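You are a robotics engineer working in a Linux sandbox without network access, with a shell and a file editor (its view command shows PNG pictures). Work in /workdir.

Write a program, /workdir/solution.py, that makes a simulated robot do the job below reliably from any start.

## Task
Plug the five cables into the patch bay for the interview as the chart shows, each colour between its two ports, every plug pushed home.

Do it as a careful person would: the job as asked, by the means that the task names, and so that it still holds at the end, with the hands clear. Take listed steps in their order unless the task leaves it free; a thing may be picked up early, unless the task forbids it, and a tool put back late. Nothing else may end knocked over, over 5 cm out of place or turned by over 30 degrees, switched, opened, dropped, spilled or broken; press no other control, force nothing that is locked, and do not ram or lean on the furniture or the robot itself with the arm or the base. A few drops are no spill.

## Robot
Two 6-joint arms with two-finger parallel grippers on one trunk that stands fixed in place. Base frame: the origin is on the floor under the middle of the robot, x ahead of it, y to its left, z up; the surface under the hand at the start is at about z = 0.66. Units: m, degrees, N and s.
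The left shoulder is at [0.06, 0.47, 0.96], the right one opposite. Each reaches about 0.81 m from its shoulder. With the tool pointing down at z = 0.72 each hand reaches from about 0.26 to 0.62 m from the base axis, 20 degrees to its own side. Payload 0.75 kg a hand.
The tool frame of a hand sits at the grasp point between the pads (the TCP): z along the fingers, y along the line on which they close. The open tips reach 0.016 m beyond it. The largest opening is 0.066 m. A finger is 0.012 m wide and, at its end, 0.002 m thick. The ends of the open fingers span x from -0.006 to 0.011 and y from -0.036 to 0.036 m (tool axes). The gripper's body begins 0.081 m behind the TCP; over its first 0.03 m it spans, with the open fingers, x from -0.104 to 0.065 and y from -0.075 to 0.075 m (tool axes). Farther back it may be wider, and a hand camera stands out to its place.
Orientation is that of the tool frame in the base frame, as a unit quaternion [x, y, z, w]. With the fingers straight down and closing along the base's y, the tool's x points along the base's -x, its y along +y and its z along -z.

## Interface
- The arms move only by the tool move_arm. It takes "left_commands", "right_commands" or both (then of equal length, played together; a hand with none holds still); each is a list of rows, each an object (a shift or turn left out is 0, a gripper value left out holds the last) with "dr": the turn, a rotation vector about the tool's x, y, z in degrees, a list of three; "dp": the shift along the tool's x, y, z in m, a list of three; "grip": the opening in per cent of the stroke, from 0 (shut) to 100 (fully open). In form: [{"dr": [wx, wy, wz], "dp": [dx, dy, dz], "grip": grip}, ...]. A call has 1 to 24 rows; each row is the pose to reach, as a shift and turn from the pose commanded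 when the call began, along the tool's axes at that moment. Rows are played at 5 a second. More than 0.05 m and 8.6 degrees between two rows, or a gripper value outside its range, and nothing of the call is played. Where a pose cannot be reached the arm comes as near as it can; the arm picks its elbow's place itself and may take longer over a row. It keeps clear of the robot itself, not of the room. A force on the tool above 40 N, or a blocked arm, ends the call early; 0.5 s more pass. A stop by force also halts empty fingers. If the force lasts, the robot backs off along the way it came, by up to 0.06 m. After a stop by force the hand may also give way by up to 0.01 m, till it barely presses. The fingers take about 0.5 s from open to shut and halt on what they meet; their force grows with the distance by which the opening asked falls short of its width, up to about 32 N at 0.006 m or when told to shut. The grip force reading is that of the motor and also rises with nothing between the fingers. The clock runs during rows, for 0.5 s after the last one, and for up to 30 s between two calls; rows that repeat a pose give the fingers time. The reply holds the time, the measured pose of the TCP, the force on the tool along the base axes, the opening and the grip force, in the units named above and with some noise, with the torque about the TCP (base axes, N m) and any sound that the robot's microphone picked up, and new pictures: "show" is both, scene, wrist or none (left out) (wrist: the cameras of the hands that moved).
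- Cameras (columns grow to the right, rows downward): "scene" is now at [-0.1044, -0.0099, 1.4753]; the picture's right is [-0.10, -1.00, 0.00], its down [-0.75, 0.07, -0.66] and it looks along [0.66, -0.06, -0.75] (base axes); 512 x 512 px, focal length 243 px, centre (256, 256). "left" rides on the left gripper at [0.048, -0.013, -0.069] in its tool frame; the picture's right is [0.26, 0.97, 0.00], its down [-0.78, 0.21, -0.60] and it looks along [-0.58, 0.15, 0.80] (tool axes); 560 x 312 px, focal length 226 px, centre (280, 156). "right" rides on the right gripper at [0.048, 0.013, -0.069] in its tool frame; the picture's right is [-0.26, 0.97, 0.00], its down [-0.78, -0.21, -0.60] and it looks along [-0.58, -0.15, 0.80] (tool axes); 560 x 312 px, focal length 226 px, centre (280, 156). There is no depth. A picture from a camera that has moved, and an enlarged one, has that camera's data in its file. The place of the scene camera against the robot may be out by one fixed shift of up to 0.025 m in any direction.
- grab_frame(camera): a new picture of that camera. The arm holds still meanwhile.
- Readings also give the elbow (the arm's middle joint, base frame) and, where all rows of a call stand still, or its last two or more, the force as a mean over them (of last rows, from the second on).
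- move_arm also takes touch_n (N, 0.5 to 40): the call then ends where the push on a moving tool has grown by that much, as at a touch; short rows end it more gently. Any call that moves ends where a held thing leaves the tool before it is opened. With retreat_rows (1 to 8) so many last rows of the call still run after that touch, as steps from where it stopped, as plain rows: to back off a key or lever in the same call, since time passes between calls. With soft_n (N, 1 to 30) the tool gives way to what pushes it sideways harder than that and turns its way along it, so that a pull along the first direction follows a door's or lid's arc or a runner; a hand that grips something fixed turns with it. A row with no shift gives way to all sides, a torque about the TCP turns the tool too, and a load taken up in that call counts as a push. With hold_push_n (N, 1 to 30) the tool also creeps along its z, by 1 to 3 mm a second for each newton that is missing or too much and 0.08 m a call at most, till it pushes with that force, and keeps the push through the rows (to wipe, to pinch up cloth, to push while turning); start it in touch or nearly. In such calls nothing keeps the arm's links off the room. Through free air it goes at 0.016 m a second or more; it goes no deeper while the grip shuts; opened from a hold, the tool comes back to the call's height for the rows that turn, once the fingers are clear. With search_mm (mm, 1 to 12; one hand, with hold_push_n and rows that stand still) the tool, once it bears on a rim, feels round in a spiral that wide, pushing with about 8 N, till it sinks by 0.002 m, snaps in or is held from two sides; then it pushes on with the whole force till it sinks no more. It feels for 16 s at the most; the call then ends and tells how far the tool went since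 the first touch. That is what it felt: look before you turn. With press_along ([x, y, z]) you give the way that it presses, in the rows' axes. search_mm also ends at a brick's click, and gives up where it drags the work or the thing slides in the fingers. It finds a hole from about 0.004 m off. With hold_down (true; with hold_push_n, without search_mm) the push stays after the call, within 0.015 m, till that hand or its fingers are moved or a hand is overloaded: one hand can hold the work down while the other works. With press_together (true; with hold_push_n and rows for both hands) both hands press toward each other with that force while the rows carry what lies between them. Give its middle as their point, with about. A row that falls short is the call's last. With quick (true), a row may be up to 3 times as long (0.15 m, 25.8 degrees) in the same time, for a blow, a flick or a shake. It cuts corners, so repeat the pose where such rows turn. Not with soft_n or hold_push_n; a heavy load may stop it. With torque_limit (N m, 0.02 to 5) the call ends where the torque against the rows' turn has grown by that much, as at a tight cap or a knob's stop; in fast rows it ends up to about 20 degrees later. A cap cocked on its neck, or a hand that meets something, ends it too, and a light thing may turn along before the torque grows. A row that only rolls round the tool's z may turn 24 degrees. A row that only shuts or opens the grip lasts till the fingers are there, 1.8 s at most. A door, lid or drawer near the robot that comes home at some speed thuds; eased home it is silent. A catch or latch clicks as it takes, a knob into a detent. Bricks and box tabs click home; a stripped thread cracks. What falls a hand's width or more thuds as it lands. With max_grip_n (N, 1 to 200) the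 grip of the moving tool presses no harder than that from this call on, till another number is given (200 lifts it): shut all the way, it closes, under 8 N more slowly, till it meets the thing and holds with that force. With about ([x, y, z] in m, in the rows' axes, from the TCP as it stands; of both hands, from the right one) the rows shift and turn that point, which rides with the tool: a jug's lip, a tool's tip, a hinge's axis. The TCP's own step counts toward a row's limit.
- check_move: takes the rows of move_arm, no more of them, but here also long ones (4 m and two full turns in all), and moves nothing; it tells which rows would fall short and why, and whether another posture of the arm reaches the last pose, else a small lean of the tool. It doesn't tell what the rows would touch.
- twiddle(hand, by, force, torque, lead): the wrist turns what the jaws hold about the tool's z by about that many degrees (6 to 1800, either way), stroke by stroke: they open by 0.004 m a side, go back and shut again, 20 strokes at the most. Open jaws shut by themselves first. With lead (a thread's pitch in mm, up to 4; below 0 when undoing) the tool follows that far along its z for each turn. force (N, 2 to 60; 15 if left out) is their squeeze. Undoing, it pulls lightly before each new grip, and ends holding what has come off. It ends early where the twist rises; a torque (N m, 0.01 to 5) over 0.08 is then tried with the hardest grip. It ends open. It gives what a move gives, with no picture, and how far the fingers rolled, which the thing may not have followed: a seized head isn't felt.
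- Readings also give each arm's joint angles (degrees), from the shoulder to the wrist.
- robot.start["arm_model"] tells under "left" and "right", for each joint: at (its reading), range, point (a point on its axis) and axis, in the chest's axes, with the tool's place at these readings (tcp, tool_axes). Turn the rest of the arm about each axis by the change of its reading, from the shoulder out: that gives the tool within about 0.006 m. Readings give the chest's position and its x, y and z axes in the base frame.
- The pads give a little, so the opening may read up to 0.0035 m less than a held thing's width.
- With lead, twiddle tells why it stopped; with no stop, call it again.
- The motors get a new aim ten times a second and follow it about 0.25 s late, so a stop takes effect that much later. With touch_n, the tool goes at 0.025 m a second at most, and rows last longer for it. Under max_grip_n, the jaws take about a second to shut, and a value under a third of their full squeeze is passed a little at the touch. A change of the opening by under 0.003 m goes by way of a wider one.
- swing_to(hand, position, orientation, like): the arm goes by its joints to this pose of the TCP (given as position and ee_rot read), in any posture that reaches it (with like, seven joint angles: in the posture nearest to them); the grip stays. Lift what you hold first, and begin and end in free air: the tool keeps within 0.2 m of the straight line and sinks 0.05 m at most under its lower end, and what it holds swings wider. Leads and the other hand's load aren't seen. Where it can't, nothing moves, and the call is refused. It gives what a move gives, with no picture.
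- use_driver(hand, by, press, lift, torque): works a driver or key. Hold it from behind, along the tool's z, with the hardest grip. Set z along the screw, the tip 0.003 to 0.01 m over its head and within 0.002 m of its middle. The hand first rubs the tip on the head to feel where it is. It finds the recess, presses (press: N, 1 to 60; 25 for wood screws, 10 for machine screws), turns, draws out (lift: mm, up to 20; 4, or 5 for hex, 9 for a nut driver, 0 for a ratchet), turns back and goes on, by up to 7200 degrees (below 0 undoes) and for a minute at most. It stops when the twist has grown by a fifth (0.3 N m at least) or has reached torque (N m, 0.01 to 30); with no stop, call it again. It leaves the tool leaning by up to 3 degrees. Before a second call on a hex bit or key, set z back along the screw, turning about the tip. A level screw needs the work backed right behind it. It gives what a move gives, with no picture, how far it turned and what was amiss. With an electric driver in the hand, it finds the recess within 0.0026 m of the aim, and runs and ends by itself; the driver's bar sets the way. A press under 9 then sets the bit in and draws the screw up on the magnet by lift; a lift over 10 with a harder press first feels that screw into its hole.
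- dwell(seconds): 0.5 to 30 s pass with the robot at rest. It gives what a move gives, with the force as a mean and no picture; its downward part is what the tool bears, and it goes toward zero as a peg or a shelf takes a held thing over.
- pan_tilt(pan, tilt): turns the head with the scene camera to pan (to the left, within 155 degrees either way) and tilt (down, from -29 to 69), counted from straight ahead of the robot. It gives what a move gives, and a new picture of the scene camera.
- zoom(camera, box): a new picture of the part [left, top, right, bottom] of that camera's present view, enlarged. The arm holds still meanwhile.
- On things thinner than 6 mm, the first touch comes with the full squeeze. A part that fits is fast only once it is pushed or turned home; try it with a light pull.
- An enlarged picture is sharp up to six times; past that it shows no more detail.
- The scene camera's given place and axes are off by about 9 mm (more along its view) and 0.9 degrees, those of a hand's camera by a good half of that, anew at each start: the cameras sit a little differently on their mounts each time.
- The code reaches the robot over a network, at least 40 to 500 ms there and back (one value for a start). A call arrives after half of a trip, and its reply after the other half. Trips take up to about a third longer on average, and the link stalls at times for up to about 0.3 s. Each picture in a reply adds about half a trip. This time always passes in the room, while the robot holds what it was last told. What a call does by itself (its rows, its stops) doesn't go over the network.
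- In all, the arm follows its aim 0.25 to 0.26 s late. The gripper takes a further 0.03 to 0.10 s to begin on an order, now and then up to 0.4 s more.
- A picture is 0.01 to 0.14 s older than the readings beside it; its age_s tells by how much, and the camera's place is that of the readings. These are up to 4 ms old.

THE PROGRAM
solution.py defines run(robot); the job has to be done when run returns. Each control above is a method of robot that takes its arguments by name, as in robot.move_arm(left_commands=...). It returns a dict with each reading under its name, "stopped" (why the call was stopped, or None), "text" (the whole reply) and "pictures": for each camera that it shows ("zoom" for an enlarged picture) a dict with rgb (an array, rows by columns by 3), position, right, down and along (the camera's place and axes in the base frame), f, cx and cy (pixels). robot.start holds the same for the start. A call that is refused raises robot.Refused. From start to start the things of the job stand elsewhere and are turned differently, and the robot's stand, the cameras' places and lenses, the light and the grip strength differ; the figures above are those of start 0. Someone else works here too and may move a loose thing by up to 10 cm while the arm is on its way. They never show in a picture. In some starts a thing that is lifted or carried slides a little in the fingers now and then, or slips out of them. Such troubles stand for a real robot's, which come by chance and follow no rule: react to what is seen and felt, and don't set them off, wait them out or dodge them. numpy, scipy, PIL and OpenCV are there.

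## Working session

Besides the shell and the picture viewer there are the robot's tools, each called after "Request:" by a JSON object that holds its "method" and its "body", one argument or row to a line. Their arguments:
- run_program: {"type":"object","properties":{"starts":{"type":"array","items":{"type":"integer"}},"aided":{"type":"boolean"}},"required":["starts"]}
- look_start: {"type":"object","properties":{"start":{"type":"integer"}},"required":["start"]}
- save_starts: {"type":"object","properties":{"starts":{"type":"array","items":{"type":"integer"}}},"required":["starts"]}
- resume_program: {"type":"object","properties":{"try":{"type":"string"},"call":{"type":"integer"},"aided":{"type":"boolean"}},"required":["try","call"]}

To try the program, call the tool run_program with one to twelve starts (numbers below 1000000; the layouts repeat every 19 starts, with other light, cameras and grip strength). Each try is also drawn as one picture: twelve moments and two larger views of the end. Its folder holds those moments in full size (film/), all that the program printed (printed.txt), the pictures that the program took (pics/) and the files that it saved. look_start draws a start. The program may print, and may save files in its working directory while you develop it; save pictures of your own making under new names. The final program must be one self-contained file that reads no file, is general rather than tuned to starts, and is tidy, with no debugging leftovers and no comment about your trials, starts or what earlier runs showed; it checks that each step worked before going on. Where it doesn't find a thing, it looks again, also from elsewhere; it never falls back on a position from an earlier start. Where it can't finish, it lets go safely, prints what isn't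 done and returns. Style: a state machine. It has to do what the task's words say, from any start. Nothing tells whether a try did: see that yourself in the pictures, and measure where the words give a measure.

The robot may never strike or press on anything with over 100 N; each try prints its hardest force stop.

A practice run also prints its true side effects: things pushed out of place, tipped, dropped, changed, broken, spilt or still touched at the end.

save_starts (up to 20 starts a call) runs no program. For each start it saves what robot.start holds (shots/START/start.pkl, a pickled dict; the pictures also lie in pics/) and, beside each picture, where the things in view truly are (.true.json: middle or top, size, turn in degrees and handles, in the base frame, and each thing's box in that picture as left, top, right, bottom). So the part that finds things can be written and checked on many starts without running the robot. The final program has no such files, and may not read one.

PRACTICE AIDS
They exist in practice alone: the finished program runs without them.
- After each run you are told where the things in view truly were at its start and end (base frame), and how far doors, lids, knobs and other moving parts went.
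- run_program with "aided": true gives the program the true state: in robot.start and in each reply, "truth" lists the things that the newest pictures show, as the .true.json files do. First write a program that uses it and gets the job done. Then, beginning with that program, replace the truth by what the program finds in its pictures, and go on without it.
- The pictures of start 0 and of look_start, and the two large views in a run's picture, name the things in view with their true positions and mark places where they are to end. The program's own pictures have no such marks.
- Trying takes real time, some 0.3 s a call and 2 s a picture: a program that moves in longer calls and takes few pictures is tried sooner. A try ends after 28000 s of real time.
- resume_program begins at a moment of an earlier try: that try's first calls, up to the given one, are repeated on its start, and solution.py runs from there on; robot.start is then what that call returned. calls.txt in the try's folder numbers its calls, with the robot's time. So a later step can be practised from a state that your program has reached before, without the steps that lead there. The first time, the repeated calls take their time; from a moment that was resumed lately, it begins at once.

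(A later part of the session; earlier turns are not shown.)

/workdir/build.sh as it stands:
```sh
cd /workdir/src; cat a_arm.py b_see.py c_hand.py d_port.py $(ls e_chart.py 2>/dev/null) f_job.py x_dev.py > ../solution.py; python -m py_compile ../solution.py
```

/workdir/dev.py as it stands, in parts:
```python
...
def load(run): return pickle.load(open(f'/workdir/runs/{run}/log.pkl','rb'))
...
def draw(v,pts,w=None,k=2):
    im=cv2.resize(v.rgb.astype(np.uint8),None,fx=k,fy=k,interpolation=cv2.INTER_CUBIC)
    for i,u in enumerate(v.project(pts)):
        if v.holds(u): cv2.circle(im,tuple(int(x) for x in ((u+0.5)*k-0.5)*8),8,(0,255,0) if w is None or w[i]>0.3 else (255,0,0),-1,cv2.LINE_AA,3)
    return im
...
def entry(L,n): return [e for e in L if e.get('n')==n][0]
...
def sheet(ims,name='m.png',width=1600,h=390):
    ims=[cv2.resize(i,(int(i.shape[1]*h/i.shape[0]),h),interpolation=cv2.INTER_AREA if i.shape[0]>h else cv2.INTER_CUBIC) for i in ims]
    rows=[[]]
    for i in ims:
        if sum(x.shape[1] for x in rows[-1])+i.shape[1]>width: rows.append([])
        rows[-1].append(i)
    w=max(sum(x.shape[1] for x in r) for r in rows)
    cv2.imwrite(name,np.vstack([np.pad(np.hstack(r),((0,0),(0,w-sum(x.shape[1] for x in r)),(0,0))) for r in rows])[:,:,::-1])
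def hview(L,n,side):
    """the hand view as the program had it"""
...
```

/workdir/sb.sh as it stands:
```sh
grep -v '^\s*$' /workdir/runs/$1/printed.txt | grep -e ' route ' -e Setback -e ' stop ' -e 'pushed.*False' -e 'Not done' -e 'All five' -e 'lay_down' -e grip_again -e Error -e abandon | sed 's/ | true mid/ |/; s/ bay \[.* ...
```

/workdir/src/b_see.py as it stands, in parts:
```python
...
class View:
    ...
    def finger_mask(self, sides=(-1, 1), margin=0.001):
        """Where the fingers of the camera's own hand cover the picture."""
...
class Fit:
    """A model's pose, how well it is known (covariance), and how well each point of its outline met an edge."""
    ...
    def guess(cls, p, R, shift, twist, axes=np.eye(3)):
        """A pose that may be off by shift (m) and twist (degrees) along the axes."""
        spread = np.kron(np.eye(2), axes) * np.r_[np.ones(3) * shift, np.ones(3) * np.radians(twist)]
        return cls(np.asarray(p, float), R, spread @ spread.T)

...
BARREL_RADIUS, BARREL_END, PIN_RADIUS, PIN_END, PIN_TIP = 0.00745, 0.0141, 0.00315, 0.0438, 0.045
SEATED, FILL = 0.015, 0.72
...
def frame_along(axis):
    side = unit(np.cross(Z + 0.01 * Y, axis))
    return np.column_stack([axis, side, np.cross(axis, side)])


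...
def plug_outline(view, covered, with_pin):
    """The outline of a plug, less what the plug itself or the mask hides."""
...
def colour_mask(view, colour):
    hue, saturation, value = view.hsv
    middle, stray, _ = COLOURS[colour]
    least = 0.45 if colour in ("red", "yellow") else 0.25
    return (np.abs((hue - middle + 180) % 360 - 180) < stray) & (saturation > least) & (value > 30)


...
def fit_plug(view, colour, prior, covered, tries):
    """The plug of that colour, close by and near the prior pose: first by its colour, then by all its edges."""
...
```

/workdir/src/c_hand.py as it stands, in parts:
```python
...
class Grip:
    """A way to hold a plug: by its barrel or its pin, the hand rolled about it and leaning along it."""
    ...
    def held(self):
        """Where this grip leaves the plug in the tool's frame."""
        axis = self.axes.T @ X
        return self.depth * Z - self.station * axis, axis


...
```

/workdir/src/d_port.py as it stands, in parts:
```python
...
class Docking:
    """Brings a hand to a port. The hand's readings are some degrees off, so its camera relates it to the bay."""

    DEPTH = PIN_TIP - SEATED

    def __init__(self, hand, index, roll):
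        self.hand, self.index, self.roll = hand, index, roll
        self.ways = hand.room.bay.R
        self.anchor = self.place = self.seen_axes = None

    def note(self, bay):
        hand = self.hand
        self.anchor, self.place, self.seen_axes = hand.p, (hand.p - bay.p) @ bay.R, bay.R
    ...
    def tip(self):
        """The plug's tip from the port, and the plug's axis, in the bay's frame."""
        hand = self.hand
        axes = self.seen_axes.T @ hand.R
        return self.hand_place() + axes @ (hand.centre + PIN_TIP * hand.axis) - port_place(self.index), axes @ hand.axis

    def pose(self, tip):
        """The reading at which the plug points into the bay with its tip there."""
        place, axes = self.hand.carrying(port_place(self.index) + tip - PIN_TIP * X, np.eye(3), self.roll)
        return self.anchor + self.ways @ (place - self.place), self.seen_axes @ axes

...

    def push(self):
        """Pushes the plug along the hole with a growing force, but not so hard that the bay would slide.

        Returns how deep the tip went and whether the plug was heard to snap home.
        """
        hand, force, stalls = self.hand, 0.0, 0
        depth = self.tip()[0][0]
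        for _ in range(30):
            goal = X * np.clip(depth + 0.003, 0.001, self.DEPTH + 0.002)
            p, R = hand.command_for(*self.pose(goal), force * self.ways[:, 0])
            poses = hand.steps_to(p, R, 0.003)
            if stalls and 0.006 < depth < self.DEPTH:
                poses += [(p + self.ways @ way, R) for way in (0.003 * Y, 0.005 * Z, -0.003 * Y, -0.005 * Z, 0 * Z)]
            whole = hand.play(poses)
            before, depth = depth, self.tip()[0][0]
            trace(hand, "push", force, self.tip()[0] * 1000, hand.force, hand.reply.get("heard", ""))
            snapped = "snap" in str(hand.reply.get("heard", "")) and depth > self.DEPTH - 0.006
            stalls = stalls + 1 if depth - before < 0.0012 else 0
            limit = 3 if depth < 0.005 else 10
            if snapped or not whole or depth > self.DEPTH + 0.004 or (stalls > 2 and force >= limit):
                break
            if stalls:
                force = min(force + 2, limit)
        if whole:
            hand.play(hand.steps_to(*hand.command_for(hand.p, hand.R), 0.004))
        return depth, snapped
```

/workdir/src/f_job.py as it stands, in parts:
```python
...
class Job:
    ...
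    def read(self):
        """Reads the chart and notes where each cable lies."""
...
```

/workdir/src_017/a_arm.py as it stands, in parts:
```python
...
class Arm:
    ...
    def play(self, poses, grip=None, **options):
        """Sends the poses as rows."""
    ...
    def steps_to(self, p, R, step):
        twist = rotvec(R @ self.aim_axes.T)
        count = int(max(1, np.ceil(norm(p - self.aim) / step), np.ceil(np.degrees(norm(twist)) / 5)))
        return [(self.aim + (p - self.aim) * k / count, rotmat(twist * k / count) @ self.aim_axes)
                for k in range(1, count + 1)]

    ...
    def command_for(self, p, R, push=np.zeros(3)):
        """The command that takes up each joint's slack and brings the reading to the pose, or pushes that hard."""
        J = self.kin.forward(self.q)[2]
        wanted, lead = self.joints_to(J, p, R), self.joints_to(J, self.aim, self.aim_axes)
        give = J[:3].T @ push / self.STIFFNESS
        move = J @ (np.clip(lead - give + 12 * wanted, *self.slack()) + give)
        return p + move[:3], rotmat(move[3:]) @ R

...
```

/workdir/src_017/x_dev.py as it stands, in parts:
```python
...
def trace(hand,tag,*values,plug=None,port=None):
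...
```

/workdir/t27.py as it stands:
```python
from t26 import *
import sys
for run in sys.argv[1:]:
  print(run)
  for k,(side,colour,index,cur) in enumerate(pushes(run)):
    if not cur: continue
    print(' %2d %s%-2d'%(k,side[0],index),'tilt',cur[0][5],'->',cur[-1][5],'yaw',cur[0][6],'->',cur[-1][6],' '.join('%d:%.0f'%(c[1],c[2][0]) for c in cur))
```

```bash
cd /workdir && python t26.py 018_start2 6 7; python t26.py 018_start4 7 10; grep -h -B1 -A1 ' stop ' runs/018_start2/printed.txt | cut -c1-200
```

```text
right green 8
 #440 F0 [ 0.209 -0.392 -0.514] [-2.3 -1.5  2.1] true [0. 0. 0.] z -2 tilt 2 yaw 0.0 
 #441 F0 [ 2.6  0.4 -0. ] [-2.  -1.8  2.5] true [3. 1. 0.] z -2 tilt 2 yaw 0.0 
 #442 F0 [ 2.9  0.7 -0.6] [-8.3 -4.1  7.4] true [3. 1. 0.] z -2 tilt 2 yaw -1.0 
 #443 F2 [ 6.9 -0.1  0.1] [-2.6 -1.2  0.7] true [7. 0. 1.] z -1 tilt 3 yaw 0.0 
 #444 F2 [ 9.5  0.3 -0.2] [-4.3 -2.2  0.6] true [9. 0. 1.] z -1 tilt 3 yaw 0.0 
 #445 F2 [10.5  0.3 -0.3] [-6.5 -3.   3. ] true [10.  0.  1.] z -1 tilt 3 yaw 0.0 
 #446 F4 [16.2 -0.2 -0. ] [-5.8 -2.4  5.1] true [16.  0.  1.] z -1 tilt 3 yaw 0.0 w
 #447 F4 [17.6  0.1 -0.4] [-15.2  -5.4   6.9] true [17.  0.  1.] z -1 tilt 2 yaw -1.0 
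 #448 F4 [18.   0.1 -0.5] [-18.2  -7.9  11.6] true [18.  1.  1.] z -1 tilt 2 yaw -1.0 
 #449 F6 [18.9  0.2 -1. ] [-22.6  -8.7  14.9] true [18.  1.  0.] z -2 tilt 3 yaw -1.0 w
 #450 F8 [19.4  0.4 -1.1] [-27.  -11.3  13.7] true [19.  1.  0.] z -2 tilt 3 yaw -1.0 w
 #451 F10 [19.6  0.2 -0.9] [-5.8 -3.2  9.6] true [19.  1.  0.] z -2 tilt 4 yaw -2.0 w
right green 8
 #474 F0 [19.3  0.9 -0.7] [-5.7 -2.6  7.9] true [0. 0. 0.] z -1 tilt 2 yaw -1.0 
 #475 F2 [19.7  0.8 -0.5] [-12.   -5.6   0.7] true [0. 0. 0.] z -1 tilt 1 yaw -1.0 w
 #476 F4 [20.4  0.6 -0.6] [-16.5  -4.9  10.4] true [1. 0. 0.] z -1 tilt 2 yaw -1.0 w
 #477 F6 [21.7  0.5 -0.9] [-18.2  -7.   10.9] true [2. 0. 0.] z -1 tilt 2 yaw -1.0 w
 #478 F6 [21.8  0.5 -1. ] [-18.3  -6.9   8.5] true [2. 0. 0.] z -1 tilt 2 yaw -1.0 
 #479 F8 [28.3  0.4  1.5] [-11.   -2.3  -2.6] true [ 9. -1.  1.] z 0 tilt -1 yaw 0.0 w
 #480 F8 [30.6 -0.1  1.2] [-20.6  -7.4   6.4] true [11. -1.  1.] z 0 tilt -1 yaw 0.0 
left green 2
 #525 F0 [ 0.7  1.4 -0.8] [-2.   3.1  2. ] true [0. 0. 0.] z 0 tilt -2 yaw 7.0 
 #526 F0 [ 3.1  0.4 -0.4] [-3.3  3.7  2.2] true [3. 0. 1.] z 1 tilt -2 yaw 6.0 
 #527 F0 [ 7.9 -0.1 -0.5] [-1.7  2.3  1.8] true [ 8. -1.  1.] z 1 tilt -1 yaw 5.0 
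 #528 F0 [ 9.4 -0.2 -1.4] [-4.   5.1  3.6] true [ 9. -1.  0.] z 0 tilt 0 yaw 2.0 
 #529 F0 [ 9.5 -0.5 -1.2] [-4.5  5.3  0.5] true [10. -1.  1.] z 1 tilt -1 yaw 6.0 w
 #530 F2 [11.  -0.6  0.1] [-4.3 -0.3  1.1] true [11. -1.  1.] z 1 tilt -3 yaw 14.0 w
 #531 F2 [14.8 -0.6 -1. ] [-5.8  5.5  2.7] true [15. -1.  0.] z 0 tilt -1 yaw 5.0 w
 #532 F2 [17.  -0.7 -1.6] [-7.5  5.1  2.5] true [17. -1.  0.] z 0 tilt -1 yaw 5.0 
 #533 F2 [17.2 -0.7 -2.2] [-5.7  0.9  0.1] true [18. -1.  0.] z 0 tilt 0 yaw 0.0 w
 #534 F4 [17.9 -1.  -1. ] [-9.   4.  -0.4] true [18. -1.  1.] z 1 tilt -1 yaw 18.0 w
 #535 F6 [19.  -1.1 -0.7] [-10.7   2.4  -0.2] true [19. -1.  1.] z 1 tilt -2 yaw 43.0 w
 #536 F8 [20.3 -1.4 -0.5] [-11.3   0.7  -0.5] true [20. -1.  1.] z 1 tilt -2 yaw 39.0 w
 #537 F8 [20.3 -1.5 -0.7] [-17.4   9.8  -2. ] true [20. -1.  1.] z 1 tilt -2 yaw 46.0 
 #538 F10 [45.1 12.3  2.8] [-7.8  2.6 -8.3] true [45. 12.  2.] z 2 tilt -3 yaw 86.0 w
left purple 1
 #746 F0 [-0.574  0.294  0.855] [-2.9  2.   0.2] true [0. 0. 0.] z 3 tilt -3 yaw -2.0 w
 #747 F0 [1.4 0.6 0.9] [-3.4  2.9  1.4] true [1. 0. 0.] z 3 tilt -3 yaw -2.0 
 #748 F0 [2.5 0.7 0.2] [-3.2  3.1  0.9] true [ 3.  0. -1.] z 2 tilt -3 yaw -2.0 
 #749 F2 [ 5.3 -0.  -0.4] [-3.2  1.6  0.4] true [ 6. -1. -1.] z 2 tilt -3 yaw -2.0 
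 #750 F2 [ 8.4 -0.3 -0.6] [-3.6  2.2  0.1] true [ 9. -1. -1.] z 2 tilt -3 yaw -2.0 
 #751 F2 [ 9.4 -0.5 -0.6] [-4.8  2.8  1.2] true [10. -1. -1.] z 2 tilt -3 yaw -2.0 
 #752 F4 [13.7 -0.5 -0.7] [-4.7 -0.3  0.7] true [14. -2. -2.] z 1 tilt -2 yaw -2.0 w
 #753 F4 [14.5 -0.6 -0.9] [-9.   3.7  1.4] true [15. -2. -2.] z 1 tilt -2 yaw -2.0 
 #754 F6 [18.  -1.  -1.4] [-11.3   3.2   1.5] true [19. -3. -2.] z 1 tilt -2 yaw -2.0 w
 #755 F6 [18.4 -1.1 -1.5] [-15.2   8.    2.2] true [19. -3. -2.] z 1 tilt -2 yaw -3.0 
 #756 F8 [22.  -0.3 -1.2] [-14.3   5.7   0.4] true [23. -2. -2.] z 1 tilt -2 yaw -3.0 w
 #757 F8 [26.5  0.8 -1.1] [-13.9   5.6   0.1] true [27. -1. -2.] z 1 tilt -2 yaw -3.0 
 #758 F8 [28.9  0.9 -1.8] [-17.    8.5   1.9] true [30. -1. -3.] z 0 tilt -1 yaw -4.0 
 #759 F8 [31.3  1.  -2. ] [-15.6   8.8   0.4] true [32. -1. -3.] z 0 tilt -1 yaw -4.0 
 #760 F8 [39.   4.3  0.4] [-5.5  1.2 -9.6] true [41.  2. -1.] z 2 tilt -3 yaw -4.0 w
546 #450 r push 8 [19.4 0.4 -1.1] [-27.0 -11.3 13.7] 
548 #451 r stop stopped in row 7 (right hand): the force on the tool passed its limit at 43 N (the readings are from after the
548 #451 r push 10 [19.6 0.2 -0.9] [-5.8 -3.2 9.6] 
--
604 #497 r sight [0.085 -0.298 -0.053] [0.009 -0.005 0.094] 66.98 0.8598 1 | true-seen [-1.4 5.2 -0.6]
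605 #498 r stop stopped in row 1 (right hand): the force on the tool changed by as much as was asked; the commanded pose now l
Setback in pick: something is in the fingers' way to the green plug
```

```bash
cd /workdir && cp -r src src_018 && python - <<'E'
import re
s=open('src/d_port.py').read()
i=s.index('    def push(self):')
s=s[:i]+'''    def enter(self):
        """Feeds the pin in along its line, too gently to do harm where the tip meets the panel; returns its depth."""
        hand, force, stalls = self.hand, 0.0, 0
        depth = self.tip()[0][0]
        while depth < 0.015 and stalls < 4:
            command = hand.command_for(*self.pose(X * max(depth + 0.003, 0.001)), force * self.ways[:, 0])
            whole = hand.play(hand.steps_to(*command, 0.003))
            before, depth = depth, self.tip()[0][0]
            trace(hand, "push", force, self.tip()[0] * 1000, hand.force, hand.reply.get("heard", ""))
            stalls = 4 if not whole else stalls + 1 if depth - before < 0.0012 else 0
            if stalls:
                force = min(force + 1.5, 3)
        return depth

    def press_home(self):
        """Presses on with a growing force while the hole guides the plug; tells whether it was heard to snap home."""
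        hand, force, stalls = self.hand, 4.0, 0
        depth = self.tip()[0][0]
        while depth < self.DEPTH + 0.002 and (stalls < 3 or force < self.MOST_FORCE):
            if stalls:
                force = min(force + 2, self.MOST_FORCE)
            sides = (0 * Y, Y, Z, -Y, -Z, 0 * Y) if stalls else (0 * Y,)
            commands = [hand.command_for(hand.p + 0.001 * self.ways[:, 0], hand.R, self.ways @ (force * X + 2.5 * side)) for side in sides]
            whole = hand.play(hand.steps_to(*commands[0], 0.003) + commands[1:])
            before, depth = depth, self.tip()[0][0]
            trace(hand, "push", force, self.tip()[0] * 1000, hand.force, hand.reply.get("heard", ""))
            if "snap" in str(hand.reply.get("heard", "")) and depth > self.DEPTH - 0.006:
                return True
            if not whole:
                break
            stalls = stalls + 1 if depth - before < 0.001 else 0
        return False

    def push(self):
        """Pushes the plug in and eases off; returns how deep the tip went and whether the plug snapped home."""
        hand = self.hand
        snapped = self.enter() > 0.007 and self.press_home()
        depth = self.tip()[0][0]
        hand.play(hand.steps_to(*hand.command_for(hand.p, hand.R), 0.004))
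        return depth, snapped
'''
s=s.replace("    DEPTH = PIN_TIP - SEATED\n","    DEPTH, MOST_FORCE = PIN_TIP - SEATED, 16.0\n")
open('src/d_port.py','w').write(s)
E
sh build.sh && echo ok
```

```text
ok
```

Request:
{"method": "run_program", "body": {
  "starts": [6,7],
  "aided": true
}}

```text
start 6: the program ran to its end; ended at 953 s after 688 calls; force stops 0; side effects: none; picture: runs/019_start6/film.png
truly, at the start (base frame, m): red patch cable middle [0.412, 0.405, 0.667]; red jack plug middle [0.558, 0.38, 0.671], turned -92.0 degrees; blue patch cable middle [0.41, 0.327, 0.667]; blue jack plug middle [0.557, 0.342, 0.671], turned -92.0 degrees; blue jack plug middle [0.555, 0.302, 0.671], turned -92.0 degrees; yellow patch cable middle [0.407, 0.249, 0.667]; yellow jack plug middle [0.554, 0.264, 0.671], turned -92.0 degrees; yellow jack plug middle [0.553, 0.224, 0.671], turned -92.0 degrees; green patch cable middle [0.406, -0.438, 0.667]; green jack plug middle [0.55, -0.405, 0.671], turned -85.0 degrees; green jack plug middle [0.554, -0.445, 0.671], turned -85.0 degrees; purple patch cable middle [0.413, -0.516, 0.667]; purple jack plug middle [0.557, -0.482, 0.671], turned -85.0 degrees; purple jack plug middle [0.561, -0.522, 0.671], turned -85.0 degrees; patch bay middle [0.515, -0.06, 0.704], turned -90.0 degrees; wide cable tray middle [0.446, 0.326, 0.666], turned -92.0 degrees
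truly, at the end (base frame, m): red patch cable middle [0.296, -0.077, 0.69]; red jack plug middle [0.435, -0.044, 0.705], turned -89.0 degrees; red jack plug middle [0.437, -0.116, 0.705], turned 90.0 degrees; blue patch cable middle [0.408, 0.318, 0.667]; blue jack plug middle [0.551, 0.316, 0.672], turned -88.0 degrees; blue jack plug middle [0.555, 0.297, 0.671], turned -92.0 degrees; yellow patch cable middle [0.363, 0.148, 0.674]; yellow jack plug middle [0.435, 0.028, 0.705], turned 90.0 degrees; yellow jack plug middle [0.544, 0.21, 0.671], turned 95.0 degrees; green patch cable middle [0.363, -0.09, 0.697]; green jack plug middle [0.434, 0.064, 0.705], turned 92.0 degrees; green jack plug middle [0.437, -0.152, 0.705], turned -90.0 degrees; purple patch cable middle [0.368, -0.094, 0.703]; purple jack plug middle [0.433, 0.1, 0.705], turned -96.0 degrees; purple jack plug middle [0.438, -0.223, 0.705], turned -90.0 degrees; narrow cable tray middle [0.447, -0.472, 0.666], turned -84.0 degrees

start 7: the program ran to its end; ended at 840 s after 730 calls; force stops 1, the hardest at 40 N; side effects: none; picture: runs/019_start7/film.png
truly, at the start (base frame, m): red patch cable middle [0.33, 0.352, 0.667]; red jack plug middle [0.477, 0.37, 0.671], turned -91.0 degrees; red jack plug middle [0.476, 0.33, 0.671], turned -91.0 degrees; blue patch cable middle [0.33, 0.274, 0.667]; blue jack plug middle [0.476, 0.292, 0.671], turned -91.0 degrees; blue jack plug middle [0.476, 0.252, 0.671], turned -91.0 degrees; yellow patch cable middle [0.329, 0.196, 0.667]; yellow jack plug middle [0.475, 0.214, 0.671], turned -91.0 degrees; yellow jack plug middle [0.475, 0.174, 0.671], turned -91.0 degrees; green patch cable middle [0.322, -0.438, 0.667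]; green jack plug middle [0.47, -0.448, 0.671], turned -101.0 degrees; green jack plug middle [0.462, -0.487, 0.671], turned -101.0 degrees; purple patch cable middle [0.307, -0.515, 0.667]; purple jack plug middle [0.454, -0.524, 0.671], turned -101.0 degrees; purple jack plug middle [0.446, -0.564, 0.671], turned -101.0 degrees; patch bay middle [0.515, -0.11, 0.704], turned -90.0 degrees
truly, at the end (base frame, m): red patch cable middle [0.303, -0.117, 0.689]; red jack plug middle [0.437, -0.098, 0.705], turned 93.0 degrees; red jack plug middle [0.44, -0.17, 0.705], turned 92.0 degrees; blue patch cable middle [0.302, -0.109, 0.678]; blue jack plug middle [0.437, -0.062, 0.705], turned -87.0 degrees; blue jack plug middle [0.439, -0.134, 0.705], turned -88.0 degrees; yellow patch cable middle [0.338, -0.134, 0.682]; yellow jack plug middle [0.435, -0.026, 0.705], turned -87.0 degrees; yellow jack plug middle [0.443, -0.241, 0.705], turned -89.0 degrees; green patch cable middle [0.331, -0.102, 0.698]; green jack plug middle [0.434, 0.01, 0.705], turned -87.0 degrees; green jack plug middle [0.442, -0.206, 0.705], turned -88.0 degrees; purple patch cable middle [0.365, -0.145, 0.699]; purple jack plug middle [0.431, 0.046, 0.705], turned 93.0 degrees; purple jack plug middle [0.445, -0.277, 0.705], turned -89.0 degrees; narrow cable tray middle [0.351, -0.484, 0.666], turned -101.0 degrees
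```

```bash
cd /workdir && python t27.py 019_start6 019_start7; sh sb.sh 019_start6; sh sb.sh 019_start7
```

```text
019_start6
  0 l3  tilt 1 -> 1 yaw 0.0 -> 0.0 0:0 0:2 0:5 0:8 0:9 0:10 1:11 1:12 3:16 4:17 6:18 6:18 8:20 8:20 10:26 10:30
  1 l5  tilt 0 -> 0 yaw 0.0 -> 0.0 0:1 0:1 1:1 3:1 3:1
  2 l5  tilt 0 -> 2 yaw 0.0 -> 1.0 0:-0 0:0 1:0 3:6 3:11 3:16 4:17 4:17 6:19 6:20 8:24 8:25 10:28 10:29
  3 r7  tilt 0 -> -1 yaw 0.0 -> -1.0 0:1 0:2 0:2 1:6 1:10 1:11 1:13 1:15 4:17 4:18 6:19 6:19 8:21 8:22 10:30
  4 r8  tilt 0 -> 1 yaw 0.0 -> -1.0 0:1 0:2 1:2 3:6 3:10 3:13 3:16 4:19 4:20 6:22 6:22 8:26 8:28 8:30
  5 r2  tilt 1 -> 1 yaw 1.0 -> 1.0 0:0 0:2 0:2 1:6 1:10 1:12 1:12 3:12 3:14 3:18 4:19 4:19 6:20 6:20 8:20 10:28 10:31
  6 r10 tilt 0 -> -2 yaw 0.0 -> 1.0 0:0 0:2 0:5 0:6 0:8 0:10 0:11 1:12 3:14 3:16 4:18 6:20 6:20 8:22 8:22 10:28 10:33
  7 r10 tilt 0 -> 0 yaw 0.0 -> 0.0 4:23 6:26 6:27 6:28
  8 r1  tilt 1 -> 1 yaw -3.0 -> -19.0 0:1 0:2 0:3 1:6 1:9 1:10 3:12 3:13 3:14 3:16 4:18 4:18 6:20 6:20 8:21 8:23 8:24 8:25 8:26 8:28 8:29 8:31 8:31
019_start7
  0 l3  tilt 1 -> 1 yaw 0.0 -> 0.0 0:-0 0:0 1:1 3:7 3:11 3:14 3:18 4:18 6:20 6:20 8:21 8:22 10:28 10:30
  1 r9  tilt 0 -> -1 yaw 1.0 -> 5.0 0:1 0:4 0:8 0:12 0:12 1:14 1:15 3:18 4:18 6:21 6:21 8:25 8:26 10:30 10:31
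  2 l4  tilt 0 -> 3 yaw 0.0 -> 2.0 0:-0 0:2 0:2 1:8 1:11 1:12 3:13 3:15 3:17 4:17 6:18 8:19 10:19 12:19
  3 r4  tilt 1 -> 1 yaw -1.0 -> -1.0 4:17 6:18 8:19 10:24 10:29
  4 r6  tilt 2 -> 0 yaw 1.0 -> -1.0 0:0 0:0 1:4 1:9 1:10 3:14 3:16 4:17 6:18 6:18 8:19 10:25 10:30
  5 r5  tilt 1 -> -1 yaw 15.0 -> -20.0 0:1 0:2 0:5 0:6 1:10 1:12 1:12 3:13 3:15 4:16 4:18 4:18 6:19 6:19 8:20 10:21 10:21 12:31
  6 r7  tilt 0 -> 1 yaw 0.0 -> 1.0 0:1 0:5 0:8 0:11 0:13 0:14 0:14 1:14 3:15 3:18 4:20 4:21 6:22 6:22 8:27 8:28 8:30 8:31 8:33
  7 r8  tilt -1 -> 0 yaw 1.0 -> 1.0 0:-0 0:2 0:3 0:3 1:4 3:5 3:7 3:9 3:10 3:11 3:11 3:11 3:12 4:12 6:15 6:17 6:18 8:19 8:20 10:23 10:25 10:28 10:30
  8 l2  tilt 1 -> 1 yaw 0.0 -> 2.0 0:-0 0:1 1:5 1:10 1:11 3:12 3:16 4:18 4:18 6:20 6:20 8:21 8:21 10:21 12:24 12:25 14:33
  9 r10 tilt -2 -> -4 yaw 0.0 -> 1.0 0:2 0:4 0:5 0:6 0:8 0:9 0:10 1:12 1:12 3:14 3:14 3:16 4:17 4:17 6:18 8:19 10:22 10:22 12:37
 10 r10 tilt 0 -> 0 yaw 2.0 -> 2.0 4:20 6:23 6:24 6:26 6:28 6:30 6:31
 11 r1  tilt 2 -> 1 yaw 4.0 -> 2.0 0:1 0:4 0:4 1:6 1:8 1:10 1:11 1:12 3:13 3:14 3:14 3:14 3:14 4:14 6:19 6:19 8:21 8:21 10:27 10:32
 12 l1  tilt 1 -> 1 yaw 3.0 -> 3.0 4:28 6:28
20 #20 l yellow 3 barrel 0 32 left [0.547 0.256 [1.000 -0.017 -66.9 15.4
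Setback in pick: the yellow plug is not in the fingers as it should be
Setback in recover: the yellow plug is not in the fingers as it should be
Setback in recover: the yellow plug is not in the fingers as it should be
44 #36 - === lay_down 
59 #45 l yellow 3 barrel 8 28 left [0.386 0.009 [0.398 -0.916 -8.5 15.1
Setback in plan: no hand can take the yellow plug where it lies
Setback in plan: no hand can take the yellow plug where it lies
Setback in plan: no hand can take the yellow plug where it lies
Setback in plan: no hand can take the yellow plug where it lies
130 #103 l red 5 barrel 0 36 left [0.552 0.413 [0.999 -0.017 19.9 -11.3
197 #144 l pushed 1.27 False | [5.0 -0.0 0.0] yaw 0 tilt 1
235 #168 l red 7 pin 0 30 right [0.517 0.324 [0.599 0.800 -41.4 44.5
332 #238 l blue 4 pin -12 5 right [0.543 0.297 [-0.072 0.992 -6.8 31.5
Setback in pick: the blue plug is not where it was
Setback in plan: no hand can take the blue plug where it lies
354 #254 r blue 6 barrel 0 32 right [0.450 -0.083 [0.065 0.997 38.8 38.9
Setback in pick: the blue plug is not where it was
376 #268 r blue 6 barrel 0 32 right [0.452 -0.265 [0.158 -0.987 -26.6 78.4
Setback in pick: the blue plug is not where it was
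392 #278 r stop out of reach
398 #283 r blue 6 barrel 0 21 right [0.453 -0.267 [0.032 -0.999 -17.0 70.2
Setback in pick: the blue plug is not where it was
422 #298 r blue 4 pin 0 5 left [0.454 -0.266 [0.194 -0.981 -4.6 54.3
Setback in pick: the blue plug is not where it was
441 #312 r blue 6 barrel 0 40 right [0.453 -0.264 [0.205 -0.978 -31.3 82.3
Setback in pick: the blue plug is not where it was
455 #321 r stop out of reach
456 #322 r stop out of reach
463 #327 r blue 4 pin 0 -8 left [0.453 -0.265 [0.274 -0.961 12.5 52.8
Setback in pick: the blue plug is not where it was
484 #341 r green 8 barrel 0 40 right [0.555 -0.455 [0.996 0.067 -4.4 -16.2
500 #351 r stop the force on the tool changed by as much as was asked; the commanded pose now l
Setback in insert: the green plug does not line up with its port
598 #434 r green 2 barrel 0 24 right [0.524 -0.410 [0.801 -0.599 -43.5 27.5
615 #445 r stop the force on the tool changed by as much as was asked; the commanded pose now l
Setback in pick: something is in the fingers' way to the green plug
623 #452 r green 2 barrel 8 32 right [0.523 -0.410 [0.860 -0.511 81.2 -18.5
705 #503 r purple 10 barrel 0 40 right [0.564 -0.531 [0.992 0.117 -42.1 -16.7
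721 #514 r stop the force on the tool changed by as much as was asked; the commanded pose now l
770 #551 r pushed 32.66 False | [25.2 -0.6 1.0] yaw 1 tilt -2
779 #557 - === grip_again 
811 #584 r purple 1 barrel 8 28 right [0.548 -0.450 [0.776 -0.630 -66.5 17.0
Setback in plan: no hand can take the yellow plug where it lies
Setback in plan: no hand can take the yellow plug where it lies
Setback in plan: no hand can take the yellow plug where it lies
Setback in plan: no hand can take the yellow plug where it lies
899 #655 r blue 6 barrel 0 21 right [0.459 -0.085 [-0.015 1.000 23.4 48.7
Setback in pick: the blue plug is not where it was
929 #669 r blue 6 barrel 0 36 right [0.458 -0.085 [-0.282 0.959 44.7 56.9
Setback in pick: the blue plug is not where it was
Setback in plan: no hand can take the blue plug where it lies
Setback in plan: no hand can take the blue plug where it lies
Not done: the blue plug at GUEST, the yellow plug at TRACK 4, the blue plug at TRACK 1
17 #20 l yellow 3 barrel 0 32 left [0.471 0.211 [0.999 -0.030 -79.0 19.2
82 #72 l yellow 9 pin -24 5 right [0.463 0.161 [0.907 0.421 37.8 18.7
95 #83 l stop the force on the tool changed by as much as was asked; the commanded pose now li
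157 #139 l blue 4 barrel 0 32 left [0.475 0.288 [0.996 0.006 92.3 -13.5
211 #181 l stop the force on the tool passed its limit at 40 N (the readings are from after the 
212 #182 l pushed 18.98 False | [19.0 -1.0 -1.0] yaw 2 tilt 3
222 #189 - === grip_again 
253 #217 l blue 6 pin 0 15 right [0.493 0.225 [0.707 0.704 -14.9 47.2
332 #286 l red 5 pin 0 15 right [0.476 0.365 [0.998 0.004 -5.1 26.0
418 #360 l red 7 pin 0 5 right [0.458 0.235 [0.596 0.801 -2.0 44.7
500 #433 r green 8 barrel 0 32 right [0.449 -0.492 [0.972 -0.233 24.8 -20.3
565 #490 r green 2 pin 0 5 left [0.459 -0.443 [0.766 -0.642 -5.4 35.1
577 #500 r stop the force on the tool changed by as much as was asked; the commanded pose now l
651 #560 r purple 10 barrel 0 32 right [0.432 -0.570 [0.967 -0.250 0.9 -17.3
666 #570 r stop the force on the tool changed by as much as was asked; the commanded pose now l
708 #609 r pushed 36.59 False | [18.4 -0.0 2.0] yaw 2 tilt -4
715 #615 - === grip_again 
745 #646 r purple 1 barrel 0 32 right [0.463 -0.517 [0.568 -0.823 -74.0 29.2
808 #696 r pushed 32.51 False | [27.6 -0.1 0.0] yaw 2 tilt 1
815 #702 - === grip_again 
All five cables are plugged in as the chart shows.
```

View /workdir/runs/019_start6/film.png

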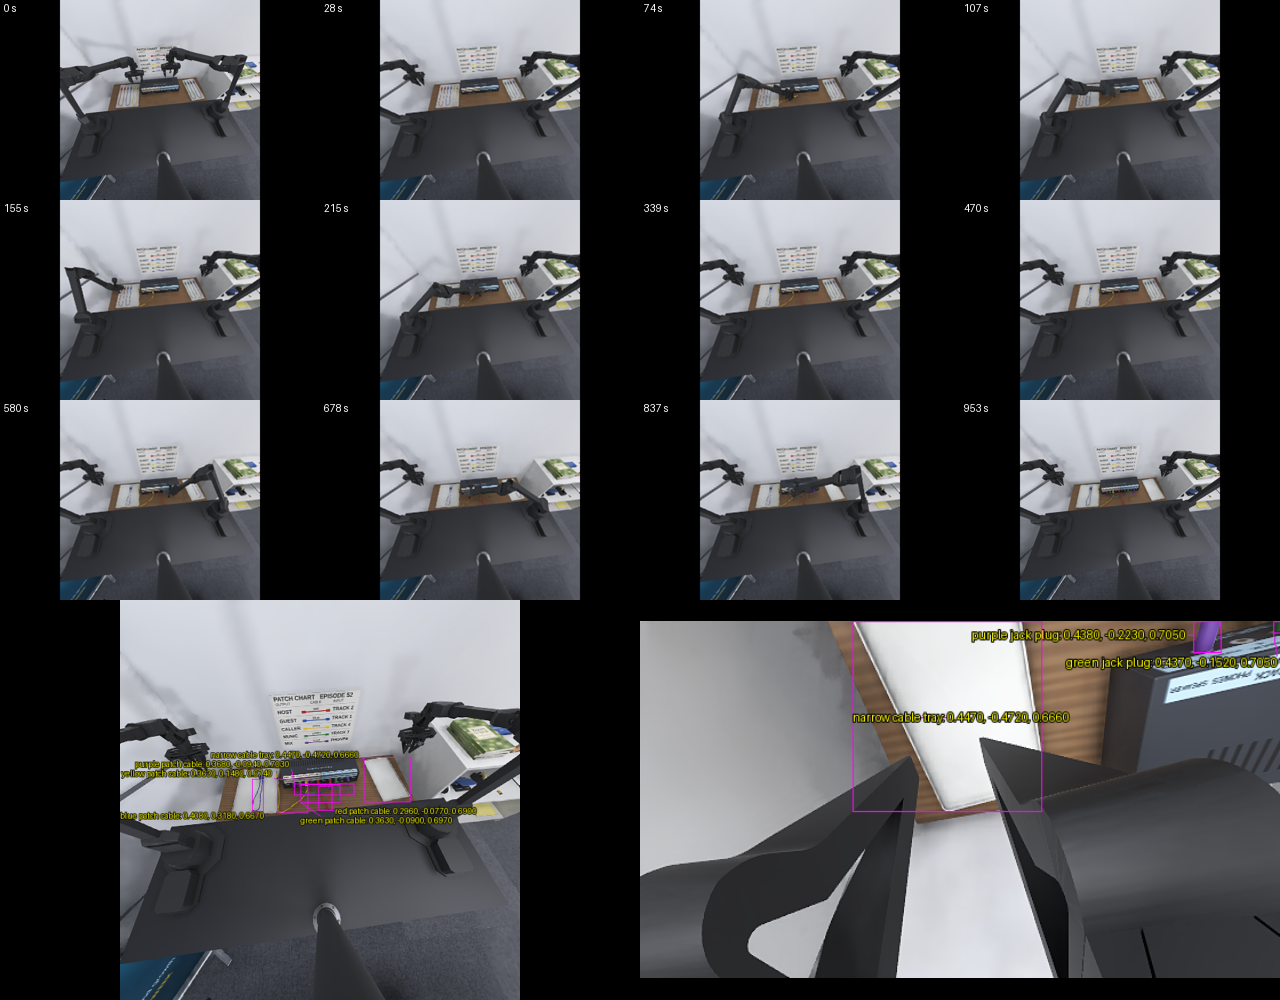

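```bash
cd /workdir && grep -v '^\s*$' runs/019_start6/printed.txt | sed -n 1,42p | cut -c1-220; cat show.py; cat dev.py
```

```text
0 #0 - === survey 
1 #1 l travel 0 [0.400 0.470 0.940] [0.0 1.0 112.4 0.0 66.6 -0.0]
3 #3 l mount [-10.1 3.5 1.9] 0.8717
5 #4 r travel 0 [0.400 -0.470 0.940] [-0.0 1.0 112.4 -0.0 66.7 -0.1]
6 #6 r mount [-5.1 4.2 -0.9] 0.7966
6 #8 - scene bay [0.438 -0.075 0.698] [0.009 0.680 0.631] 0.9225 173.9
6 #8 l travel 0 [0.342 0.012 0.825] [68.3 39.6 81.5 -35.6 53.0 89.3]
11 #10 l bay [-9.6 -5.2 7.5] [0.6 -1.5 -5.1] 323.3 0.8464 80.6
11 #10 l travel 0 [0.400 0.470 0.940] [0.0 1.0 112.4 0.0 66.6 -0.0]
15 #11 r travel 0 [0.344 -0.164 0.825] [58.8 19.6 118.8 -48.2 34.6 96.9]
17 #13 r bay [12.1 0.3 1.2] [-1.0 1.2 -2.7] 409.3 0.7886 115.6
17 #13 r travel 0 [0.400 -0.470 0.940] [-0.0 1.0 112.4 -0.0 66.7 -0.1]
20 #15 - room [0.441 -0.069 0.705] 0.6136
20 #15 - === read 
20 #16 - chart [0.171 0.294 0.245 0.204 0.249] [1.7 1.9 1.5 1.8 0.9] [5.0 3.0 2.0 4.0 1.0]
20 #16 - chart [0.321 0.336 0.345 0.301 0.240] [0.1 0.2 0.2 0.2 2.0] [1.0 3.0 2.0 0.0 4.0]
The chart says: MIX purple, MUSIC green, CALLER yellow, GUEST blue, HOST red, TRACK 1 blue, TRACK 2 red, TRACK 3 green, TRACK 4 yellow, PHONES purple
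20 #18 - === inspect 
20 #19 - scene bay [0.441 -0.069 0.705] [-0.065 0.679 0.578] 0.9203 173.8
20 #19 - === choose 
20 #19 - === plan 
20 #20 l route yellow 3 barrel 0 32 left -13.91 [0.547 0.256 0.668] [1.000 -0.017 -0.025] [30.6 42.3 104.2 -66.9 15.4 92.4]
20 #20 - === pick 
28 #21 l travel 0 [0.449 0.259 0.796] [35.8 24.1 119.6 -58.6 19.3 88.2]
30 #23 l spot [[-3.7 -55.3 -1.2] [3.1 -14.0 -1.4]] [2.673 2.692]
30 #23 l travel 0 [0.515 0.248 0.715] [31.0 43.0 107.4 -107.4 13.2 126.6]
33 #25 l sight [-14.5 4.4 5.0] [0.2 0.6 -5.4] 82.01 0.7561 1 | true-seen [8.2 18.9 -0.7]
35 #26 l settle [-0.8 -0.4 -1.5] [0.056 -0.244 -0.302]
35 #27 l sight [3.3 0.2 2.0] [0.007 -0.054 0.743] 81.04 0.732 1 | true-seen [4.9 18.7 -2.9]
37 #28 l settle [0.724 -0.593 0.911] [0.097 0.023 -0.135]
37 #29 l sight [1.0 1.1 -0.7] [0.007 0.021 0.507] 71.6 0.655 1 | true-seen [3.8 17.5 -2.3]
39 #30 l settle [0.5 -1.7 1.3] [0.015 -0.080 -0.189]
40 #31 l settle [1.3 -1.9 1.2] [0.287 -0.465 -0.817]
41 #32 l gripped 0.0127 [0.0 0.0 6.3] [2.1 -0.3 -0.3]
44 #34 l held [8.0 0.9 16.4] 32 [31.6 1.4 24.3] 2 73.54 0.7762 0.4 | true-seen [7.3 17.2 13.2]
Setback in pick: the yellow plug is not in the fingers as it should be
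44 #34 - === recover 
44 #35 l held [8.0 0.9 16.1] 32 [31.6 1.3 24.3] 2 74.77 0.7948 0.4 | true-seen [7.5 17.2 13.1]
Setback in recover: the yellow plug is not in the fingers as it should be
44 #35 - === recover 
44 #36 l held [8.0 1.0 16.1] 32 [31.6 1.3 24.3] 2 72.92 0.791 0.4 | true-seen [7.4 17.1 13.0]
Setback in recover: the yellow plug is not in the fingers as it should be
from dev import *
L=load(sys.argv[1]); sheet([rgb(L,int(n)) for n in sys.argv[2:]])
import sys,pickle,glob
exec(open('/workdir/src/a_arm.py').read())
np.set_printoptions(precision=4,suppress=True,linewidth=200)
def load(run): return pickle.load(open(f'/workdir/runs/{run}/log.pkl','rb'))
def quat(r,s): return Rotation.from_quat(r[s+'_ee_rot']).as_matrix()
exec(open('/workdir/src/b_see.py').read())
from mont import mont
def truth_bay(st):
    c=np.array([t for t in st['truth'] if t['name']=='patch bay'][0]['centre']); return np.array([c[0]-0.08,c[1],0.705]),np.eye(3)
def draw(v,pts,w=None,k=2):
    im=cv2.resize(v.rgb.astype(np.uint8),None,fx=k,fy=k,interpolation=cv2.INTER_CUBIC)
    for i,u in enumerate(v.project(pts)):
        if v.holds(u): cv2.circle(im,tuple(int(x) for x in ((u+0.5)*k-0.5)*8),8,(0,255,0) if w is None or w[i]>0.3 else (255,0,0),-1,cv2.LINE_AA,3)
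    return im
def rectify(v,pose,ys,zs,top=False):
    yy,zz=np.meshgrid(ys,zs); P=np.stack([0*yy,yy,zz],-1) if not top else np.stack([zz,yy,0*yy+top],-1)
    return sample(v.rgb,v.project(P@pose[1].T+pose[0])).astype(np.uint8)
def hv(e,off,c='right'):
    r=e['state']; p=np.array(r[c+'_position']);R=quat(r,c)
    return View(list(e['pic']['pictures'].values())[0],R@off,(p,R,r[c+'_grip_width']))
def mounts(L):
    out={}
    for e in L:
        if 'pic' in e and e['tag']=='cal' and e['state'][e['side']+'_grip_width']<0.04: out[e['side']]=fit_fingertips(hv(e,np.zeros(3),e['side']))[0]
    return out
def tplugs(r,col): return [(np.array(t['centre']),t['yaw'],t['tilt']) for t in r.get('truth',[]) if t['name']==col+' jack plug']
def entry(L,n): return [e for e in L if e.get('n')==n][0]
def pic(L,n): return list(entry(L,n)['r']['pictures'].values())[0]
def rgb(L,n): return np.asarray(pic(L,n)['rgb'])[...,:3].astype(np.uint8)
def sheet(ims,name='m.png',width=1600,h=390):
    ims=[cv2.resize(i,(int(i.shape[1]*h/i.shape[0]),h),interpolation=cv2.INTER_AREA if i.shape[0]>h else cv2.INTER_CUBIC) for i in ims]
    rows=[[]]
    for i in ims:
        if sum(x.shape[1] for x in rows[-1])+i.shape[1]>width: rows.append([])
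        rows[-1].append(i)
    w=max(sum(x.shape[1] for x in r) for r in rows)
    cv2.imwrite(name,np.vstack([np.pad(np.hstack(r),((0,0),(0,w-sum(x.shape[1] for x in r)),(0,0))) for r in rows])[:,:,::-1])
def hview(L,n,side):
    """the hand view as the program had it"""
    import re
    m=[e['trace'] for e in L if 'trace' in e and ' %s mount '%side[0] in e['trace']][-1]
    off=np.array([float(x) for x in re.search(r'\[(.*?)\]',m).group(1).split()])/1000
    r=[e['r'] for e in L if 'n' in e and e['n']<=n and side+'_position' in e['r'] and side+'_commands' in e['args'] or e.get('args',{}).get('hand')==side and e['n']<=n][-1]
    p=np.array(r[side+'_position']); R=quat(r,side)
    return View(pic(L,n),R@off,(p,R,r[side+'_grip_width']))
```

```bash
cd /workdir && grep -v '^\s*$' runs/019_start6/printed.txt | awk '$2 ~ /^#/ {n=substr($2,2)+0} n>=236 && n<=256' | grep -v -e travel -e gap -e '===' | cut -c1-200; python show.py 019_start6 29 34 238 241 
```

```text
332 #236 - scene bay [0.441 -0.069 0.705] [-0.055 0.691 0.583] 0.8935 211.5
332 #238 l route blue 4 pin -12 5 right -12.59 [0.543 0.297 0.671] [-0.072 0.992 -0.107] [18.1 42.0 95.2 -6.8 31.5 118.8]
342 #241 l spot [[7.6 18.2 1.2]] [2.487]
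343 #243 l spot [[4.4 16.5 2.3]] [2.503]
345 #245 l spot [[12.9 18.3 -0.9]] [2.514]
Setback in pick: the blue plug is not where it was
354 #251 - scene bay [0.441 -0.069 0.705] [-0.089 0.709 0.562] 0.9201 234.7
Setback in plan: no hand can take the blue plug where it lies
354 #253 - scene bay [0.441 -0.069 0.705] [-0.092 0.701 0.553] 0.9234 237.5
354 #254 r route blue 6 barrel 0 32 right 0.445 [0.450 -0.083 0.755] [0.065 0.997 -0.037] [34.0 36.1 92.4 38.8 38.9 -80.4]
```

View /workdir/m.png

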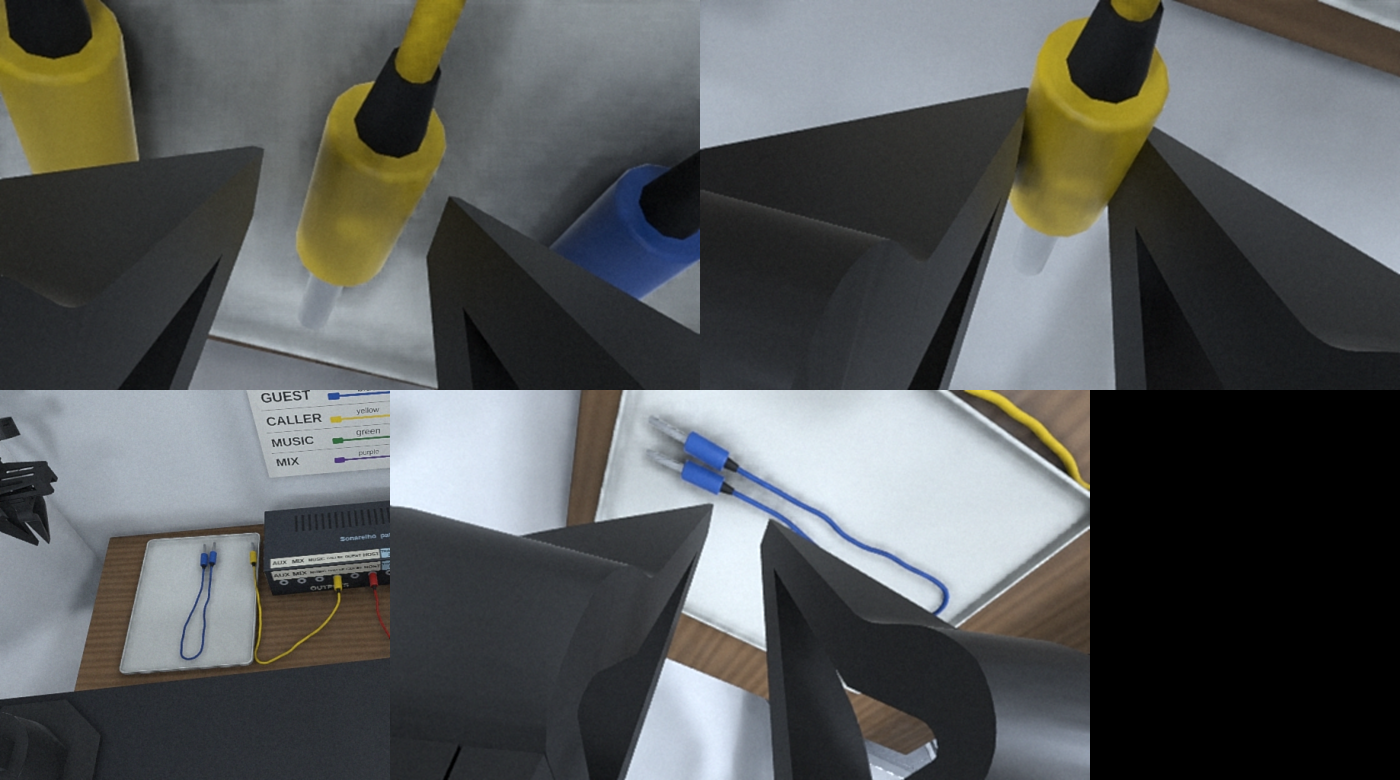

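```bash
cd /workdir && cat > t28.py <<'E'
from dev import *
def trace(*a,**k): pass
exec(open('/workdir/src/c_hand.py').read())
L=load('019_start6'); v=hview(L,34,'left'); p,R,w=v.hand
g=Grip('barrel',0,32,True); c,a=g.held(); print(c,a)
covered=v.finger_mask((-1,),0.0003); ims=[]
for slide,swing,tries in ((0.002,3,6),(0.005,8,20),(0.01,20,60)):
    prior=Fit.guess(p+R@c,frame_along(R@a),(slide,0.0004,slide),(0.8,swing,0.8),R)
    s=fit_plug(v,'yellow',prior,covered,tries)
    print((s.p-p)@R*1000,np.degrees(s.R[:,0]@R-a),s.coloured,s.met.sum(),s.met.mean(),s.fill)
    ims.append(draw(v,plug_outline(v,covered,True)(s.p,s.R)[0],k=1))
h,s,val=v.hsv
ims.append(np.dstack([colour_mask(v,'yellow')*255,covered*255,0*covered]).astype(np.uint8))
print(h[60:180:20,280:370:15].round(),s[60:180:20,280:370:15].round(2))
sheet(ims)
for n in (32,33,34): print([(t['centre'],t['tilt'],t['yaw']) for t in entry(L,n)['r']['truth'] if t['name']=='yellow jack plug'],entry(L,n)['r'].get('left_position'),entry(L,n)['call'])
E
python t28.py
```

```text
[-0.0008  0.      0.0105] [-0.848   0.      0.5299]
[1.6884 0.6075 9.8068] [0.2189 0.0263 0.3476] 50.643340884274785 61.17344371724428 0.6507813161408966 1.0
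[1.7002 0.6066 9.7885] [0.2201 0.0249 0.3494] 50.78463988502335 61.334474777367596 0.6524944125251871 1.0
[ 7.984   0.9251 16.4818] [31.5515  1.3264 24.3256] 73.86959257676953 73.73843524158289 0.7761940551745568 0.4
[[ 51.  50. 202. 200. 200.  58.]
 [ 50.  51.  51.  50.  51.  52.]
 [ 51.  49.  51.  51.  51.  51.]
 [ 50.  49.  48.  50.  51.  48.]
 [ 50.  49.  49.  50.  48.  49.]
 [ 50.  49.  48.  50.  50.  46.]] [[0.79 0.67 0.13 0.11 0.14 0.1 ]
 [0.8  0.78 0.8  0.83 0.71 0.76]
 [0.84 0.73 0.71 0.71 0.76 0.74]
 [0.75 0.65 0.64 0.69 0.83 0.65]
 [0.67 0.6  0.61 0.71 0.74 0.4 ]
 [0.59 0.55 0.52 0.58 0.22 0.23]]
[([0.554, 0.265, 0.671], 90, -92.0), ([0.553, 0.224, 0.672], 90, -92.0)] [0.5361, 0.2488, 0.6826] move_arm
[([0.549, 0.267, 0.775], 96, -91.0), ([0.553, 0.221, 0.672], 90, -92.0)] [0.5298, 0.2517, 0.7863] move_arm
[([0.549, 0.267, 0.776], 96, -92.0), ([0.553, 0.221, 0.672], 90, -92.0)] None zoom
```

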